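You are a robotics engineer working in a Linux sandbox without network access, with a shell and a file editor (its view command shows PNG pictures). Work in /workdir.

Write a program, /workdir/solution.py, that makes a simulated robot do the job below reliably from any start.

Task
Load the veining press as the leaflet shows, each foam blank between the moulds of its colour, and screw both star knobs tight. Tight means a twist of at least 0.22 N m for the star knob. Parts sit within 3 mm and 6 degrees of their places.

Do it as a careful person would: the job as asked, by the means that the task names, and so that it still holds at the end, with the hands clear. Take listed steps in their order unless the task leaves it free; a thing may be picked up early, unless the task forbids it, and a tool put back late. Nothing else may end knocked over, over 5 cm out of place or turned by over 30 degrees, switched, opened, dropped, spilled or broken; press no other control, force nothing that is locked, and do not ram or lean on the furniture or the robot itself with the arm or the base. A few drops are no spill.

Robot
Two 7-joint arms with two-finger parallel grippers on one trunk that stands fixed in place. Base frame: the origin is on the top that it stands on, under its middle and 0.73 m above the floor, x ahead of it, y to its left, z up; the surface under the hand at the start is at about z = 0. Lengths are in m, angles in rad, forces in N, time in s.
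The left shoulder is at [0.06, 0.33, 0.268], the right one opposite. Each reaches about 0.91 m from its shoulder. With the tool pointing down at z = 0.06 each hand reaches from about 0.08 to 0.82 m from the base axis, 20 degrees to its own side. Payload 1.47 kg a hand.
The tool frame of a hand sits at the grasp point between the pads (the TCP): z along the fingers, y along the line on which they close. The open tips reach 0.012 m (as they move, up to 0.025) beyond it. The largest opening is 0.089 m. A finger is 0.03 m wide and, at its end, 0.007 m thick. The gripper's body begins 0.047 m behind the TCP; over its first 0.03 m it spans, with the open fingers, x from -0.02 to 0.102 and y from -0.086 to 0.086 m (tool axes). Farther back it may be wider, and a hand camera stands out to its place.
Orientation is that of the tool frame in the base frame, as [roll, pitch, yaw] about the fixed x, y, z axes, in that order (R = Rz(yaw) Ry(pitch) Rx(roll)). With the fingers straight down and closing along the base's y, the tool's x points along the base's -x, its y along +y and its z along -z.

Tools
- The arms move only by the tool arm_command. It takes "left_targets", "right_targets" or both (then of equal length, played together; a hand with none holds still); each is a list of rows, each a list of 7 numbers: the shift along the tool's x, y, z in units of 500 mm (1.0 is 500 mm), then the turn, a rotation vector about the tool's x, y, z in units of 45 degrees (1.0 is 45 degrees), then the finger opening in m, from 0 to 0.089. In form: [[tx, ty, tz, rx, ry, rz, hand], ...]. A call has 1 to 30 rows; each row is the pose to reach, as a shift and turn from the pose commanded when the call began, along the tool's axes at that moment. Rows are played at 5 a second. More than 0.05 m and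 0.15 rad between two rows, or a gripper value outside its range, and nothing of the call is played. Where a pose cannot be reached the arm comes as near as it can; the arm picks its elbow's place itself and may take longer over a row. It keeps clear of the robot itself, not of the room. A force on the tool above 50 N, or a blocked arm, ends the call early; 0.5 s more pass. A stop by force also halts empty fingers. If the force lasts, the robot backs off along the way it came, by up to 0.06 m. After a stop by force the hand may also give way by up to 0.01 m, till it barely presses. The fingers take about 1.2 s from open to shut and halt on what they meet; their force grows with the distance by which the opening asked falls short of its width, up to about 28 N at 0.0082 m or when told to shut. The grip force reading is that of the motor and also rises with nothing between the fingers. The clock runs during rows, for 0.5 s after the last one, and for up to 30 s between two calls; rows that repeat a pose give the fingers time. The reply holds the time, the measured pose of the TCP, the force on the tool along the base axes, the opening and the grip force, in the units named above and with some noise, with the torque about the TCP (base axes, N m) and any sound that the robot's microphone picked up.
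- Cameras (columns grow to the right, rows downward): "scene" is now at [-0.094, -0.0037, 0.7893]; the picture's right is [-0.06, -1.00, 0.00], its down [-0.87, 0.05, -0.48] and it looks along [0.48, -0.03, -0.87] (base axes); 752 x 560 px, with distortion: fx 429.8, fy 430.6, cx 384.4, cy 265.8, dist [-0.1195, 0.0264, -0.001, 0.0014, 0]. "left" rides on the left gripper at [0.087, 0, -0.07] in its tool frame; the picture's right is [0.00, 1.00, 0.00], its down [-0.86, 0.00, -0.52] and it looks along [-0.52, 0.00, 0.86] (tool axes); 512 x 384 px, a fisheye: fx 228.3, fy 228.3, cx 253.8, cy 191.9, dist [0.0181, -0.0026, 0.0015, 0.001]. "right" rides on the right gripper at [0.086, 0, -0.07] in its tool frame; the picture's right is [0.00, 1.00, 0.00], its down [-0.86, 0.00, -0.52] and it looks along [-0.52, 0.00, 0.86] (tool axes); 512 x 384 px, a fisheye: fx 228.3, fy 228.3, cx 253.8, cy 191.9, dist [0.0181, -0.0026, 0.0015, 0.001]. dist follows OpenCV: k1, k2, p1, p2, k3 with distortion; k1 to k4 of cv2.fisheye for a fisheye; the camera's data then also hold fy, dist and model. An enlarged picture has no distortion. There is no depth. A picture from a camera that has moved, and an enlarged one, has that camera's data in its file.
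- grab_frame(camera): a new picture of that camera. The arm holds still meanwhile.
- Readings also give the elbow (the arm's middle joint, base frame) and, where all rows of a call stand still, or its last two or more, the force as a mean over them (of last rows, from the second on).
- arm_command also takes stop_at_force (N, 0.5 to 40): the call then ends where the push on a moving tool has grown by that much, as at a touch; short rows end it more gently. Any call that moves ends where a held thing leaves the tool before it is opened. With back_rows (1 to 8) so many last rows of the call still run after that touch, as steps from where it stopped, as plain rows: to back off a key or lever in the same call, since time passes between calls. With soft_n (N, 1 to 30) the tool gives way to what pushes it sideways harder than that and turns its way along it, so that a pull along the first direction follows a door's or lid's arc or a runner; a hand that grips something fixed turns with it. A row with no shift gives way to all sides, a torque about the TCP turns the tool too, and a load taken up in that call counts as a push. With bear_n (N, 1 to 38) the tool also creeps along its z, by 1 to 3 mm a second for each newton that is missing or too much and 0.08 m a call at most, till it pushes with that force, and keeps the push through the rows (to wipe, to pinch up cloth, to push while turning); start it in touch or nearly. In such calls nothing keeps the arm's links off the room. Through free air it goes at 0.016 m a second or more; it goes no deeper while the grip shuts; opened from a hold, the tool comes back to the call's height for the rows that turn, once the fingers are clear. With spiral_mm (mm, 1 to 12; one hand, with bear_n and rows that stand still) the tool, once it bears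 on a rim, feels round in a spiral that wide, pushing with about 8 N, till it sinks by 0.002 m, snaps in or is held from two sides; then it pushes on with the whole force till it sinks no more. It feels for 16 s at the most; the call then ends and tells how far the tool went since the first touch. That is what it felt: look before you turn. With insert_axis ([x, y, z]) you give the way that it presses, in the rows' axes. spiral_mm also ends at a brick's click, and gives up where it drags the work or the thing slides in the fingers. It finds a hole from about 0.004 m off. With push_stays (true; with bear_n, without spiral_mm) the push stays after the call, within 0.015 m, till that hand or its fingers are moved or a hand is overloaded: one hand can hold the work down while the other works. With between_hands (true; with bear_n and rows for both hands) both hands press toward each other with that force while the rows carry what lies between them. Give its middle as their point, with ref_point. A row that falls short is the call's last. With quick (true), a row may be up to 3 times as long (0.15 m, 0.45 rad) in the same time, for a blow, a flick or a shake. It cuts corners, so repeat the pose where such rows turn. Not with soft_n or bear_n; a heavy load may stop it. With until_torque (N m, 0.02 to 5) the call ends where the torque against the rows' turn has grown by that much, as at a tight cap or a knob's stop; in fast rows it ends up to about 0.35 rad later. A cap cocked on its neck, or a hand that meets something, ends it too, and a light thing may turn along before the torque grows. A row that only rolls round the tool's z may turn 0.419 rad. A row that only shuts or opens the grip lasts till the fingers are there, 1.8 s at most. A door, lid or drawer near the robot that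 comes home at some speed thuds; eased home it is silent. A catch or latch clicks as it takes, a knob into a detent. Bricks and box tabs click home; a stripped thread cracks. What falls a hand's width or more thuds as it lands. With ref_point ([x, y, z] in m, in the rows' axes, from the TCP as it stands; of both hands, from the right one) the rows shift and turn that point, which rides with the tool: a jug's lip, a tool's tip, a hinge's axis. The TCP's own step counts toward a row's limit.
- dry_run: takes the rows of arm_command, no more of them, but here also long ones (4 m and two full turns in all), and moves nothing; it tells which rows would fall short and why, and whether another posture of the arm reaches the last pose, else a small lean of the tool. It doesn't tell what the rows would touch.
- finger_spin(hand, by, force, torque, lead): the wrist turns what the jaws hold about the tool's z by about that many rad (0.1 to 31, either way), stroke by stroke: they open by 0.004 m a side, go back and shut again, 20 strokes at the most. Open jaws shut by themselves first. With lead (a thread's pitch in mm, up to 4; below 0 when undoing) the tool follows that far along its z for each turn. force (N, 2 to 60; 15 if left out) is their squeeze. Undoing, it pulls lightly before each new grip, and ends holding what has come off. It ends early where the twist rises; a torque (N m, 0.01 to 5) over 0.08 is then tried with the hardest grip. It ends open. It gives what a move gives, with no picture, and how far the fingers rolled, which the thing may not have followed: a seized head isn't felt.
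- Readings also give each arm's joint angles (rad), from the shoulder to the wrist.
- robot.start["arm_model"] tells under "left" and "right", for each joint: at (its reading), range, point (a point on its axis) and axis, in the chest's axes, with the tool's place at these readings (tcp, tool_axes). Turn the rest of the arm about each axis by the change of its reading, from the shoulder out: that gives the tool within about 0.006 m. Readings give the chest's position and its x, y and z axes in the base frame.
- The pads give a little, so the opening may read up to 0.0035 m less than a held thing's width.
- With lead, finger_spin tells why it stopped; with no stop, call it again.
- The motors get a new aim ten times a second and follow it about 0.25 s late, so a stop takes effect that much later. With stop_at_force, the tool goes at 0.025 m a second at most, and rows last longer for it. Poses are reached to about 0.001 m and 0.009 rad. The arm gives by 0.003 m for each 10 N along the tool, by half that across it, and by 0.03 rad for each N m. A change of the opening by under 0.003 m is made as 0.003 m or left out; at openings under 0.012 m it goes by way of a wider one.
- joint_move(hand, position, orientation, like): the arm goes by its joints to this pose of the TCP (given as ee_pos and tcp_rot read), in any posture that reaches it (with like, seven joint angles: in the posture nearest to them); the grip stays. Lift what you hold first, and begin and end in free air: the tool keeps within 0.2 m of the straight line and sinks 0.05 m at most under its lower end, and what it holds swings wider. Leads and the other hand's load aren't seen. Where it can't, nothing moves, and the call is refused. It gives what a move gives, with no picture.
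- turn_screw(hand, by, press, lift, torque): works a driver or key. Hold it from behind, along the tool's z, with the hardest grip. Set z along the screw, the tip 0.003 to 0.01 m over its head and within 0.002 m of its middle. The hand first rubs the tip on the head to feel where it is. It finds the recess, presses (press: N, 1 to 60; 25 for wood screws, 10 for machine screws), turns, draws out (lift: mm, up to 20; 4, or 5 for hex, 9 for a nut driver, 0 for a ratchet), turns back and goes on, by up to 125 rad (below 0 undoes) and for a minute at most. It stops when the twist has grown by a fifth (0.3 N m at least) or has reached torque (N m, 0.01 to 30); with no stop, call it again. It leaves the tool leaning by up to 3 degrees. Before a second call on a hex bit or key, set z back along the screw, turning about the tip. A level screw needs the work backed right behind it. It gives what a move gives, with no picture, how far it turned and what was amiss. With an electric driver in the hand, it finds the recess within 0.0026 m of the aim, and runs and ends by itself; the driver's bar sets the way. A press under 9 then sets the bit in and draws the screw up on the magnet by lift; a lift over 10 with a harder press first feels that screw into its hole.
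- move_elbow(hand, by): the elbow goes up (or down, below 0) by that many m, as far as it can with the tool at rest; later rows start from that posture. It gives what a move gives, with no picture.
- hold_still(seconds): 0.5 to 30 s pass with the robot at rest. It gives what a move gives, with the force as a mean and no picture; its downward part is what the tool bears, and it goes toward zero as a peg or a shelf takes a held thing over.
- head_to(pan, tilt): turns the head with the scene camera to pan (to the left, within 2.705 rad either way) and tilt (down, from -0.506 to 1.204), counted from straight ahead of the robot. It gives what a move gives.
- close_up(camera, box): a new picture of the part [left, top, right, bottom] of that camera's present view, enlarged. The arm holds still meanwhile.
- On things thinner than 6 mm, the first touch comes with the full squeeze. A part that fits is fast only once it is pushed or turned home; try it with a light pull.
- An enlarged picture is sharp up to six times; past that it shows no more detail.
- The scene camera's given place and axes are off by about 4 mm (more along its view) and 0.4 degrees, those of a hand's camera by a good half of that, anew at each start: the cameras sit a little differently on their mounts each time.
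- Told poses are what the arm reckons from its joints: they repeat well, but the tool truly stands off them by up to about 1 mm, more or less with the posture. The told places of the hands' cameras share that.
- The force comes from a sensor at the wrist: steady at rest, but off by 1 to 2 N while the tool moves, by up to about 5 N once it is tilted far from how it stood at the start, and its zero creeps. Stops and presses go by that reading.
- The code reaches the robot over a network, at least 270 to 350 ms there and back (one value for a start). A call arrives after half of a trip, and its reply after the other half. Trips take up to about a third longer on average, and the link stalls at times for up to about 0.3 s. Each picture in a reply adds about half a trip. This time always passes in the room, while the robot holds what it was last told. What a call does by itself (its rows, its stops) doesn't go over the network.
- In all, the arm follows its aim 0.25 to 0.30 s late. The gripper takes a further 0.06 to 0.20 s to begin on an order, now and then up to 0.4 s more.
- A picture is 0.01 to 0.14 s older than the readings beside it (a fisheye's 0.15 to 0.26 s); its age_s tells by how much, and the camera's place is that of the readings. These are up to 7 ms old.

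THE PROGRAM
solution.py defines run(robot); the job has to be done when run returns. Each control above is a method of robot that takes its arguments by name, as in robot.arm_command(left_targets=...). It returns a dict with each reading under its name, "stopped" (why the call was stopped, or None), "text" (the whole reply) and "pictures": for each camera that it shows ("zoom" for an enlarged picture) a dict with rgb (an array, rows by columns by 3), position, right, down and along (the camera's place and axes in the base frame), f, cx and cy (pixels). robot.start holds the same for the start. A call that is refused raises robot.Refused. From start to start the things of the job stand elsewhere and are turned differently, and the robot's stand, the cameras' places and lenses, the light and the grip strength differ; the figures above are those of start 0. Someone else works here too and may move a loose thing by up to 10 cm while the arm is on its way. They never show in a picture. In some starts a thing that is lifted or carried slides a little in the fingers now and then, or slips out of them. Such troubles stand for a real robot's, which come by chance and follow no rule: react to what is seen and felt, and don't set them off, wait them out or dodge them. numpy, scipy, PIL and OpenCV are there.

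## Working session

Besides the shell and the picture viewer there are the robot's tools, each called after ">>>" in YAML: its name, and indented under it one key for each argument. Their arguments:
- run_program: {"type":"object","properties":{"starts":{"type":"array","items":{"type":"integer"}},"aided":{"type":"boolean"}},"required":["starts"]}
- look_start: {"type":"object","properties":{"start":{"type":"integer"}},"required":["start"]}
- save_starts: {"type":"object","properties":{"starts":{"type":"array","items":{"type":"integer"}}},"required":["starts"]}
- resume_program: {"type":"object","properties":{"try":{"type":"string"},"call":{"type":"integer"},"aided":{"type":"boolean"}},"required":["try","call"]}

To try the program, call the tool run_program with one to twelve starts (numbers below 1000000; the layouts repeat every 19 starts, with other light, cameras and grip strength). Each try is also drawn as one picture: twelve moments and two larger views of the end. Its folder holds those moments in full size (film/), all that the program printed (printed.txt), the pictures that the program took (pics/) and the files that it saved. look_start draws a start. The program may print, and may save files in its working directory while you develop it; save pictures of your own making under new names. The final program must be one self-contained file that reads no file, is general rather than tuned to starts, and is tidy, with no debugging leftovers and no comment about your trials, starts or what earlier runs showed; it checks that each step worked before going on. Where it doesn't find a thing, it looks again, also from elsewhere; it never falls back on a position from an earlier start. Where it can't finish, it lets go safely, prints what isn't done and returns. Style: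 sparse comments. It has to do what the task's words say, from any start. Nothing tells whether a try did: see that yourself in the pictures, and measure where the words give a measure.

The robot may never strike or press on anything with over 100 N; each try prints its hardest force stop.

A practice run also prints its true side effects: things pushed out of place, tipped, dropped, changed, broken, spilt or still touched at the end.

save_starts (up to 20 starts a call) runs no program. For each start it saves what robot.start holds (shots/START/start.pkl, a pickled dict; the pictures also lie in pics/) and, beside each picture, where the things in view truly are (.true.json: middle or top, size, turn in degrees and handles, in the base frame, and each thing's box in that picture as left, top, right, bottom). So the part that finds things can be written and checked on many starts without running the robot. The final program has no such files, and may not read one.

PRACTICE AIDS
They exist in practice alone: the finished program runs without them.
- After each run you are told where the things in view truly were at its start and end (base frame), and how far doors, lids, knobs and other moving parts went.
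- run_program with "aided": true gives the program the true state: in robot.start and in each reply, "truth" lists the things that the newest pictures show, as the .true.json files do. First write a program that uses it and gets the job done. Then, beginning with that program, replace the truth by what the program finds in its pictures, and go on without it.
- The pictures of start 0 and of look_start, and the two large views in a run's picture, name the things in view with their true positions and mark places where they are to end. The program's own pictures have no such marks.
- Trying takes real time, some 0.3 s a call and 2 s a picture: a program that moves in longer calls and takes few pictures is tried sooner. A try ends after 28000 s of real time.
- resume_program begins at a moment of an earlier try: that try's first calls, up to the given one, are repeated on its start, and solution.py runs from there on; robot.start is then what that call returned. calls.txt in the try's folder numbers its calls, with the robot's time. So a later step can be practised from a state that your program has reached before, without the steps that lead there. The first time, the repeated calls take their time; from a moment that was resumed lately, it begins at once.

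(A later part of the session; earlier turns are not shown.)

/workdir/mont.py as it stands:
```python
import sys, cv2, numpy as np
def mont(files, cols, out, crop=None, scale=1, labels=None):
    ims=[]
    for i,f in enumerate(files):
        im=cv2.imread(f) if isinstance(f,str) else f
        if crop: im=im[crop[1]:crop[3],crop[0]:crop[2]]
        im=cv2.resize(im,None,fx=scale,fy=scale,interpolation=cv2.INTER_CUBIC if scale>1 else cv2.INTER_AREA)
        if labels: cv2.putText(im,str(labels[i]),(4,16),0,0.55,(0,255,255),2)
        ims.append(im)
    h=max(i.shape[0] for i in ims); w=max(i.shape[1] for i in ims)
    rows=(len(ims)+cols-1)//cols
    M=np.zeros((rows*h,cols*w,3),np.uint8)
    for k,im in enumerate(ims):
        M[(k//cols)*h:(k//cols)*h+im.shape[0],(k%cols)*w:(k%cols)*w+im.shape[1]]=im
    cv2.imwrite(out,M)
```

>>> run_program:
  starts: [1]
  aided: true

```text
start 1: the program ran to its end; ended at 118 s after 34 calls; force stops 0; side effects: none; picture: runs/006_start1/film.png
truly, at the start (base frame, m): lower leaf mould middle [0.289, 0.355, 0.015], turned -90.0 degrees; leaf blank middle [0.289, 0.19, 0.017], turned -90.0 degrees; upper leaf mould middle [0.275, 0.281, 0.016], turned -13.0 degrees; stop sleeve middle [0.248, -0.288, 0.022], turned -133.0 degrees; thick washer middle [0.289, -0.255, 0.017], turned -90.0 degrees; lower petal mould middle [0.389, 0.355, 0.015], turned -90.0 degrees; petal blank middle [0.389, 0.19, 0.017], turned -90.0 degrees; upper petal mould middle [0.389, 0.27, 0.016], turned -90.0 degrees; stop sleeve middle [0.472, -0.138, 0.022], turned 176.0 degrees; thick washer middle [0.389, -0.255, 0.017], turned -90.0 degrees; press bar middle [0.479, 0.0, 0.022], turned -90.0 degrees; star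 knob middle [0.289, -0.34, 0.016], turned -90.0 degrees; star knob middle [0.389, -0.34, 0.016], turned -90.0 degrees; press leaflet middle [0.639, 0.0, 0.133], turned -90.0 degrees; press project board middle [0.374, 0.0, 0.009], turned -90.0 degrees; press base middle [0.334, 0.0, 0.046], turned -90.0 degrees
truly, at the end (base frame, m): lower leaf mould middle [0.289, 0.355, 0.015], turned -90.0 degrees; leaf blank middle [0.289, 0.19, 0.017], turned -90.0 degrees; upper leaf mould middle [0.275, 0.281, 0.016], turned -13.0 degrees; stop sleeve middle [0.248, -0.288, 0.022], turned -133.0 degrees; thick washer middle [0.289, -0.255, 0.017], turned -90.0 degrees; lower petal mould middle [0.389, 0.355, 0.015], turned -90.0 degrees; petal blank middle [0.389, 0.19, 0.017], turned -90.0 degrees; upper petal mould middle [0.389, 0.27, 0.016], turned -90.0 degrees; stop sleeve middle [0.472, -0.138, 0.022], turned 176.0 degrees; thick washer middle [0.389, -0.255, 0.017], turned -90.0 degrees; press bar middle [0.479, 0.0, 0.022], turned -90.0 degrees; star knob middle [0.289, -0.34, 0.016], turned -90.0 degrees; star knob middle [0.334, -0.095, 0.081], turned -93.0 degrees; press base middle [0.334, 0.0, 0.046], turned -90.0 degrees; press project board middle [0.374, 0.0, 0.009], turned -90.0 degrees; press leaflet middle [0.639, 0.0, 0.133], turned -90.0 degrees
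4, -2.269]
chest position: [-0.0002, -0.0001, 0.2678]
chest axes: [[1.0, 0.0, 0.0001], [0.0, 1.0, 0.0], [-0.0001, 0.0, 1.0]]
head pan, tilt: [-0.075, 1.045]
27 zoom right [ 0.335 -0.096  0.095] 3.62 times; 
28 spin right t 57.9 [0.3345, -0.0945, 0.1081] [-3.135, 0.002, -1.585] q [0.316, -0.178, 0.401, 2.602, 0.103, 0.7, 2.217] el [0.0489, -0.3121, 0.5649] F [-0.2, 0.0, 0.1] M [0.01, -0.03, -0.01] w 0.0576 0.1 
head pan, tilt: [-0.075, 1.045]
fingers rolled: 6.301
strokes: 3
29 zoom right [ 0.335 -0.096  0.09 ] 3.76 times; 
[{'name': 'star knob', 'centre': [0.289, -0.34, 0.016], 'size': [0.034, 0.039, 0.02], 'yaw': -90.0, 'tilt': 0, 'foot_top_z': [0.006, 0.026]}, {'name': 'star knob', 'centre': [0.334, -0.095, 0.083], 'size': [0.034, 0.039, 0.02], 'yaw': -91.0, 'tilt': 0, 'foot_top_z': [0.073, 0.093]}, {'name': 'press base', 'centre': [0.334, 0.0, 0.046], 'size': [0.235, 0.085, 0.079], 'yaw': -90.0, 'tilt': 0, 'foot_top_z': [0.006, 0.085]}]
30 spin right t 87.4 [0.3342, -0.0955, 0.1071] [-3.131, 0.002, -1.609] q [0.248, -0.185, 0.471, 2.608, 0.122, 0.695, 2.229] el [0.0461, -0.3091, 0.5649] F [0.1, -0.1, 0.1] M [0.02, 0.01, -0.01] w 0.0576 0.0 
head pan, tilt: [-0.075, 1.045]
fingers rolled: 6.301
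strokes: 3
31 zoom right [ 0.335 -0.096  0.09 ] 3.71 times; 
[{'name': 'star knob', 'centre': [0.289, -0.34, 0.016], 'size': [0.034, 0.039, 0.02], 'yaw': -90.0, 'tilt': 0, 'foot_top_z': [0.006, 0.026]}, {'name': 'star knob', 'centre': [0.334, -0.095, 0.082], 'size': [0.034, 0.039, 0.02], 'yaw': -92.0, 'tilt': 0, 'foot_top_z': [0.072, 0.092]}, {'name': 'press base', 'centre': [0.334, 0.0, 0.046], 'size': [0.235, 0.085, 0.079], 'yaw': -90.0, 'tilt': 0, 'foot_top_z': [0.006, 0.085]}]
32 spin right t 117.2 [0.3353, -0.0939, 0.1061] [-3.136, -0.009, -1.618] q [0.206, -0.173, 0.513, 2.594, 0.117, 0.705, 2.241] el [0.0489, -0.306, 0.5651] F [-0.2, -0.1, 0.2] M [0.0, -0.03, 0.0] w 0.0576 0.1 
head pan, tilt: [-0.075, 1.045]
fingers rolled: 6.301
strokes: 3
33 zoom right [ 0.335 -0.096  0.09 ] 3.68 times; 
[{'name': 'star knob', 'centre': [0.289, -0.34, 0.016], 'size': [0.034, 0.039, 0.02], 'yaw': -90.0, 'tilt': 0, 'foot_top_z': [0.006, 0.026]}, {'name': 'star knob', 'centre': [0.334, -0.095, 0.081], 'size': [0.034, 0.039, 0.02], 'yaw': -93.0, 'tilt': 0, 'foot_top_z': [0.071, 0.091]}, {'name': 'press base', 'centre': [0.334, 0.0, 0.046], 'size': [0.235, 0.085, 0.079], 'yaw': -90.0, 'tilt': 0, 'foot_top_z': [0.006, 0.085]}]
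34 zoom scene [ 0.335 -0.096  0.095] 11.68 times;
```

```bash
cd /workdir; d=$(ls -d runs/* | tail -1); cat $d/printed.txt | grep -vE "zoom|^(chest|head|right_|left_)" | sed -E 's/ el \[[^]]*\]//' | cut -c1-230 | head -32; python3 -c "
from mont import *
import glob
f=sorted(glob.glob('$d/pics/*.png'))[3:]
mont(f,5,'m1.png',scale=0.5,labels=[x[-12:-4] for x in f])
"
```

```text
JM 1 1.5 [-0.5  0.4 -1.1] [-4.   0.8  1.6] [ 0.07 -0.53  0.02  2.47  0.01  1.2  -2.76] [ 0.033 -0.002 -0.032  0.004 -0.013 -0.002  0.011] None
JM 2 4.2 [-0.2  0.4 -0.8] [-2.   3.6 -3.8] [ 0.39 -0.46  0.02  2.56  0.01  1.04 -1.17] [ 0.002  0.005 -0.001 -0.002 -0.     0.001  0.004] None
JM 3 6.2 [-0.5  0.5 -0.3] [-1.5  1.5  1.7] [ 0.58 -0.12  0.17  2.51  0.03  0.75 -0.36] [-0.026  0.001  0.028  0.     0.004  0.001 -0.001] None
JM 4 7.3 [ 0.1  0.  -0.5] [0.3 0.5 1.7] [ 0.59 -0.13  0.16  2.51  0.03  0.76 -0.36] [-0.039  0.001  0.039  0.001  0.007 -0.001 -0.007] None
JM 5 8.4 [-0.2  0.1 -0.3] [0.3 0.5 1.7] [ 0.6  -0.13  0.14  2.51  0.03  0.76 -0.36] [-0.055  0.     0.056 -0.     0.01  -0.    -0.01 ] None
6  right t 9.5 [0.3399, -0.07, 0.1022] [-3.141, 0.0, 1.089] q [0.546, -0.082, 0.202, 2.534, 0.026, 0.689, -0.361] F [0.5, 0.2, 0.0] M [-0.02, 0.07, 0.0] w 0.0888 0.0 
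D [  0.    0.1 -19.9]
JM 7 11.5 [ 0.3 -0.2  0.4] [-0.6 -4.1  0. ] [ 0.8  -0.15  0.03  2.52  0.01  0.77 -1.11] [-0.053 -0.003  0.055  0.     0.007 -0.003 -0.005] None
JM 8 12.6 [-0.5 -0.  -0.4] [-0.6 -4.1 -4. ] [ 0.79 -0.15  0.04  2.52  0.01  0.77 -1.11] [-0.047 -0.     0.049  0.003  0.008 -0.004  0.   ] None
JM 9 13.8 [-0.3  0.2  0.1] [-0.6 -4.1 -4. ] [ 0.79 -0.15  0.04  2.52  0.01  0.77 -1.11] [-0.049 -0.003  0.051  0.002  0.006 -0.002  0.   ] None
10  right t 14.8 [0.3158, -0.051, 0.1065] [-3.136, -0.001, 1.939] q [0.744, -0.101, 0.086, 2.538, 0.019, 0.709, -1.127] F [0.6, 0.1, 0.1] M [-0.03, 0.08, 0.0] w 0.0888 0.1 
D [  0.5  -0.6 -20.4]
JM 11 16.2 [ 0.2 -0.1 -0.3] [ 2.4  4.  -2.3] [ 0.59 -0.08  0.19  2.38  0.02  0.84 -0.96] [ 0.114  0.004 -0.116 -0.002 -0.006 -0.     0.004] None
JM 12 17.5 [ 0.3 -0.3  0.5] [3.4 4.2 0.8] [ 0.58 -0.08  0.19  2.38  0.02  0.84 -0.96] [ 0.118  0.    -0.121 -0.    -0.008  0.003  0.004] None
JM 13 18.7 [-0.3  0.3  0.3] [3.4 4.2 0.8] [ 0.57 -0.08  0.21  2.37  0.02  0.85 -0.96] [ 0.139  0.001 -0.138 -0.001 -0.009 -0.     0.007] None
14  right t 19.8 [0.3542, -0.0403, 0.1283] [3.136, 0.0, 1.723] q [0.702, -0.044, 0.077, 2.403, 0.002, 0.777, -0.944] F [0.2, 0.0, 0.1] M [0.0, 0.03, 0.0] w 0.0888 0.1 
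D [  0.6  -0.6 -20.3]
JM 15 22.5 [0.7 1.3 0.2] [-2.  -0.6  2.2] [ 0.01 -0.25 -0.05  2.71 -0.02  0.68 -1.59] [ 0.013  0.002 -0.008 -0.002 -0.005  0.     0.009] None
16 grip  right t 25.0 [0.3893, -0.3409, 0.1001] [3.141, 0.002, 1.571] q [0.024, -0.251, -0.059, 2.714, -0.026, 0.679, -1.583] F [0.0, 0.0, 0.0] M [0.01, 0.0, 0.0] w 0.0499 0.1 
17  right t 26.4 [0.3898, -0.3406, 0.0402] [3.141, 0.002, 1.571] q [0.031, -0.052, -0.065, 2.751, -0.012, 0.442, -1.593] F [0.0, 0.1, 0.2] M [-0.02, 0.01, 0.0] w 0.0499 0.1 
18 grip  right t 28.1 [0.3897, -0.3416, 0.0403] [3.141, 0.002, 1.573] q [0.03, -0.052, -0.066, 2.752, -0.012, 0.442, -1.597] F [0.2, -0.1, 0.5] M [-0.01, 0.01, 0.0] w 0.0389 28.2 
19  right t 29.8 [0.3899, -0.3404, 0.1349] [3.141, 0.002, 1.573] q [0.03, -0.339, -0.063, 2.67, -0.031, 0.81, -1.58] F [0.0, -0.1, 0.1] M [0.01, 0.0, 0.0] w 0.0389 28.0 
JM 21 32.4 [-0.3  0.3 -0.1] [-2.  -0.6  2.2] [ 0.69 -0.2   0.02  2.58  0.01  0.76 -0.87] [ 0.006  0.001 -0.004  0.001 -0.003 -0.     0.003] None
24  right t 35.3 [0.3344, -0.0963, 0.1087] [3.141, 0.002, 1.573] q [0.688, -0.166, 0.017, 2.601, 0.003, 0.709, -0.869] F [0.4, 0.0, 0.6] M [0.0, 0.08, 0.0] w 0.0389 27.9 stopped in row 1 (right hand): the force on the tool changed
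26 bear right t 37.3 [0.3345, -0.0963, 0.1087] [-3.14, 0.002, 1.573] q [0.688, -0.166, 0.017, 2.599, 0.003, 0.71, -0.869] F [-2.5, -2.3, 7.8] M [-0.05, 0.13, 0.0] w 0.0389 28.2 
ts allow a turn about the tool's z of: [4.014, -2.269]
28 spin right t 57.9 [0.3345, -0.0945, 0.1081] [-3.135, 0.002, -1.585] q [0.316, -0.178, 0.401, 2.602, 0.103, 0.7, 2.217] F [-0.2, 0.0, 0.1] M [0.01, -0.03, -0.01] w 0.0576 0.1 
fingers rolled: 6.301
strokes: 3
[{'name': 'star knob', 'centre': [0.289, -0.34, 0.016], 'size': [0.034, 0.039, 0.02], 'yaw': -90.0, 'tilt': 0, 'foot_top_z': [0.006, 0.026]}, {'name': 'star knob', 'centre': [0.334, -0.095, 0.083], 'size': [0.034, 0.039, 0.02], 'y
30 spin right t 87.4 [0.3342, -0.0955, 0.1071] [-3.131, 0.002, -1.609] q [0.248, -0.185, 0.471, 2.608, 0.122, 0.695, 2.229] F [0.1, -0.1, 0.1] M [0.02, 0.01, -0.01] w 0.0576 0.0 
fingers rolled: 6.301
```

View /workdir/m1.png

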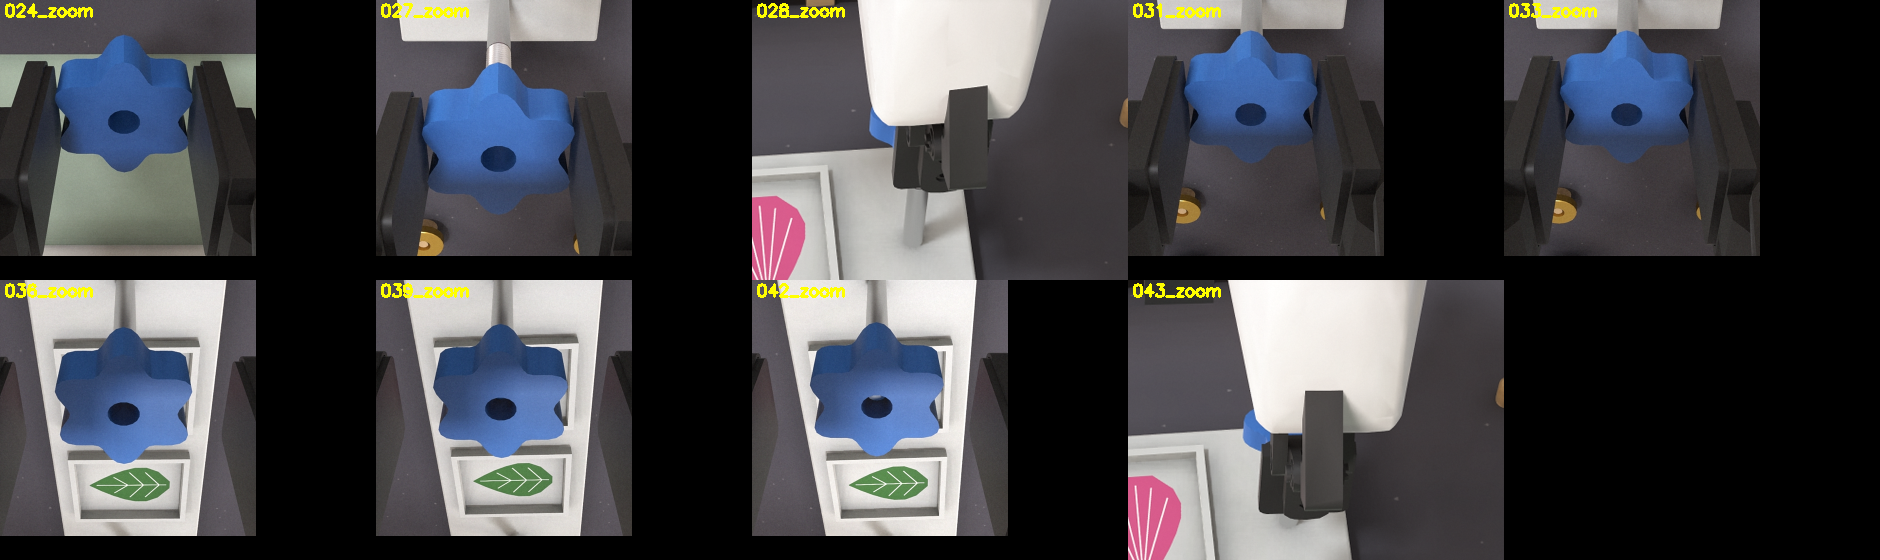

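```bash
cd /workdir && ls -la && cat xik.py && cat xcore.py
```

```text
total 4300
drwxr-xr-x  6 agent agent    4096 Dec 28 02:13 .
drwxr-xr-x 22 root  root     4096 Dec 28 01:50 ..
-rw-r--r--  1 agent agent     352 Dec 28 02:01 c1.npy
-rw-r--r--  1 agent agent    1132 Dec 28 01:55 dev.py
-rw-r--r--  1 agent agent    1281 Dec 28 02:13 exp.py
-rw-r--r--  1 agent agent     481 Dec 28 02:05 kin.py
-rw-r--r--  1 agent agent  969960 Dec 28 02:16 m1.png
-rw-r--r--  1 agent agent 2223125 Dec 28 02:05 m2.png
-rw-r--r--  1 agent agent 1128947 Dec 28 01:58 m3.png
-rw-r--r--  1 agent agent    1697 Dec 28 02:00 m_base.py
-rw-r--r--  1 agent agent    1984 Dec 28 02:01 m_parts.py
-rw-r--r--  1 agent agent    3149 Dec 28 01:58 meas.py
-rw-r--r--  1 agent agent     736 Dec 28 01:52 mont.py
drwxr-xr-x  2 agent agent    4096 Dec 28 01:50 pics
drwxr-xr-x  7 agent agent    4096 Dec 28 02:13 runs
drwxr-xr-x 21 agent agent    4096 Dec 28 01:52 shots
-rw-r--r--  1 agent agent    7632 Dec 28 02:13 solution.py
drwxr-xr-x  3 agent agent    4096 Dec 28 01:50 start0
-rw-r--r--  1 agent agent    3735 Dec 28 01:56 xcore.py
-rw-r--r--  1 agent agent    2616 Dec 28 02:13 xik.py

SHOULDER = np.array([0.06, 0.33, 0.2679])
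UPPER, FORE, WRIST, TOOL = np.array([0.0525, 0, 0.293]), np.array([-0.0775, 0, 0.3425]), np.array([-0.076, 0, 0.097]), 0.1498
FLIP = np.diag([-1.0, -1.0, 1.0])
def turn(axis, a):
    a = np.asarray(a, float)
    R = np.zeros(a.shape + (3, 3))
    i, j = (axis + 1) % 3, (axis + 2) % 3
    R[..., axis, axis] = 1
    R[..., i, i] = R[..., j, j] = np.cos(a)
    R[..., j, i] = np.sin(a)
    R[..., i, j] = -np.sin(a)
    return R
def wrap(a): return (a + np.pi) % (2 * np.pi) - np.pi
def fk(s, q):
    q = np.asarray(q, float); S = SHOULDER * [1, -s, 1]
    R2 = turn(2, s * q[..., 0]) @ turn(1, q[..., 1]); R3 = R2 @ turn(2, s * q[..., 2]); R4 = R3 @ turn(1, q[..., 3])
    R6 = R4 @ turn(2, s * q[..., 4]) @ turn(1, q[..., 5]); R7 = R6 @ turn(2, s * q[..., 6])
    E = S + R3 @ UPPER; W = E + R4 @ FORE
    return W + R6 @ WRIST + R7[..., 2] * TOOL, R7 @ FLIP, E
def ik(s, P, R):
    q7 = np.linspace(-3.0, 3.0, 201)
    R6 = R @ FLIP @ turn(2, -s * q7)
    d = P - R[:, 2] * TOOL - R6 @ WRIST - SHOULDER * [1, -s, 1]
    la, lb = np.linalg.norm(UPPER), np.linalg.norm(FORE)
    out = []
    with np.errstate(invalid='ignore'):
        q4 = math.atan2(UPPER[0], UPPER[2]) - math.atan2(FORE[0], FORE[2]) + np.arccos(((d * d).sum(1) - la * la - lb * lb) / (2 * la * lb))
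        d4 = turn(1, -q4) @ UPPER + FORE
        u = np.einsum('nji,nj->ni', R6, d)
        for a in (1, -1):
            q6 = wrap(a * np.arccos(d4[:, 2] / np.hypot(u[:, 0], u[:, 2])) - np.arctan2(u[:, 0], u[:, 2]))
            v = np.einsum('nij,nj->ni', turn(1, q6), u)
            q5 = wrap(np.arctan2(0, d4[:, 0]) - np.arctan2(v[:, 1], v[:, 0]))
            R3 = R6 @ turn(1, -q6) @ turn(2, -q5) @ turn(1, -q4)
            for b in (1, -1):
                out.append(np.stack([s * np.arctan2(b * R3[:, 1, 2], b * R3[:, 0, 2]), b * np.arccos(R3[:, 2, 2].clip(-1, 1)), s * np.arctan2(b * R3[:, 2, 1], -b * R3[:, 2, 0]), q4, s * q5, q6, q7], 1))
    Q = np.concatenate(out); Q = Q[np.isfinite(Q).all(1)]
    return Q[(Q[:,3]<3.1)&(abs(Q[:,1])<1.9)&(Q[:,5]>-1.6)&(abs(Q[:,[0,2,4]])<2.9).all(1)]
def jm(x,h,P,R):
    s=1 if h=='right' else -1; Q=ik(s,np.array(P,float),R)
    q=Q[np.argmin(Q[:,2]**2+0.3*Q[:,4]**2+0.1*Q[:,0]**2)]
    r=x.call('joint_move',hand=h,position=[float(v) for v in P],orientation=[float(v) for v in Rot.from_matrix(R).as_euler('xyz')],like=[float(v) for v in q])
    p,Rr=x.pose(h)
    print('JM',x.n,x.last['time_s'],np.round((p-P)*1000,1),np.round(Rot.from_matrix(Rr@R.T).as_rotvec()*1000,1),np.round(q,2),np.round(np.array(x.last[h+'_joint angles'])-q,3),x.last['stopped'])
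import json, math, time
import numpy as np
import cv2
from scipy.spatial.transform import Rotation as Rot

def rz(a): return Rot.from_rotvec([0,0,a]).as_matrix()
def ry(a): return Rot.from_rotvec([0,a,0]).as_matrix()
def rx(a): return Rot.from_rotvec([a,0,0]).as_matrix()
DOWN=np.diag([-1.,1,-1])
def down(yaw=0.): return rz(yaw)@DOWN
def proj(p,X):
    X=np.asarray(X,float); d=X-p['position']
    x,y,z=d@p['right'],d@p['down'],d@p['along']
    m=p.get('model')
    if m=='fisheye':
        r=np.hypot(x,y)+1e-12; t=np.arctan2(r,z); k=p['dist']
        s=t*(1+k[0]*t**2+k[1]*t**4+k[2]*t**6+k[3]*t**8)/r
        a,b=x*s,y*s
    else:
        a,b=x/z,y/z
        if m=='radial':
            k=p['dist']; r2=a*a+b*b; g=1+k[0]*r2+k[1]*r2*r2+k[4]*r2**3
            a,b=a*g+2*k[2]*a*b+k[3]*(r2+2*a*a), b*g+k[2]*(r2+2*b*b)+2*k[3]*a*b
    return np.stack([p['f']*a+p['cx'],p.get('fy',p['f'])*b+p['cy']],-1)
class X:
    def __init__(s,robot):
        s.r=robot; s.last=robot.start; s.log=[]; s.n=0; s.cam={}; s.mount={}
        for c,p in robot.start['pictures'].items():
            s.cam[c]=dict(p)
        s.open={h:0.089 for h in ('left','right')}
        for h in ('left','right'):
            if h in s.cam:
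                P,R=s.pose(h); p=s.cam[h]
                s.mount[h]=(R.T@(p['position']-P),R.T@np.array([p['right'],p['down'],p['along']]).T)
    def call(s,name,**k):
        s.n+=1
        try: r=getattr(s.r,name)(**k)
        except s.r.Refused as e:
            print(s.n,name,'REFUSED',e); return None
        if 'left_ee_pos' in r and name!='dry_run': s.last=r
        s.log.append(dict(n=s.n,name=name,args={a:b for a,b in k.items() if 'targets' not in a},**{a:b for a,b in r.items() if a!='pictures'},pics=list(r.get('pictures',{}))))
        json.dump(s.log,open('log.json','w'),default=lambda o:np.asarray(o).tolist())
        return r
    def pose(s,h):
        return np.array(s.last[h+'_ee_pos']),Rot.from_euler('xyz',s.last[h+'_tcp_rot']).as_matrix()
    def show(s,h,tag=''):
        L=s.last
        print(s.n,tag,h,'t',L['time_s'],L[h+'_ee_pos'],L[h+'_tcp_rot'],'q',L[h+'_joint angles'],'el',L[h+'_elbow'],'F',L[h+'_wrist_force'],'M',L[h+'_moment'],'w',L[h+'_gripper_width'],L[h+'_finger_force'],L['stopped'] or '')
    def rows(s,h,p,R,step=0.04,turn=0.13,hold=0):
        P0,R0=s.pose(h); d=R0.T@(np.array(p)-P0); w=Rot.from_matrix(R0.T@R).as_rotvec()
        n=max(1,math.ceil(np.linalg.norm(d)/step),math.ceil(np.linalg.norm(w)/turn))
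        rows=[[*(d*k/n/0.5),*(w*k/n/(np.pi/4)),s.open[h]] for k in range(1,n+1)]
        return [[float(v) for v in r] for r in rows+[rows[-1]]*hold]
    def go(s,h,p,R=None,w=None,step=0.04,turn=0.13,hold=0,tag='',**k):
        if R is None: R=s.pose(h)[1]
        if w is not None: s.open[h]=w
        while True:
            rows=s.rows(h,p,R,step,turn,hold)
            r=s.call('arm_command',**{h+'_targets':rows[:30]},**k)
            s.show(h,tag)
            if r is None or len(rows)<=30 or r['stopped']: return r
    def grip(s,h,w,tag=''):
        s.open[h]=w
        r=s.call('arm_command',**{h+'_targets':[[0,0,0,0,0,0,w]]}); s.show(h,'grip '+tag); return r
    def view(s,c):
        p=dict(s.cam[c])
        if c!='scene':
            P,R=s.pose(c); t,M=s.mount[c]; A=R@M
            p.update(position=P+R@t,right=A[:,0],down=A[:,1],along=A[:,2])
        return p
    def zoom(s,c,at,rad):
        p=s.view(c); uv=proj(p,at); H,W=p['rgb'].shape[:2]
        hh=p['f']*rad/np.linalg.norm(np.array(at)-p['position']); hw=hh*W/H
        box=[max(0,uv[0]-hw),max(0,uv[1]-hh),min(W,uv[0]+hw),min(H,uv[1]+hh)]
        r=s.call('close_up',camera=c,box=[int(round(v)) for v in box])
        if r: print(s.n,'zoom',c,np.round(at,3),r['text'][:12])
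        return r
```

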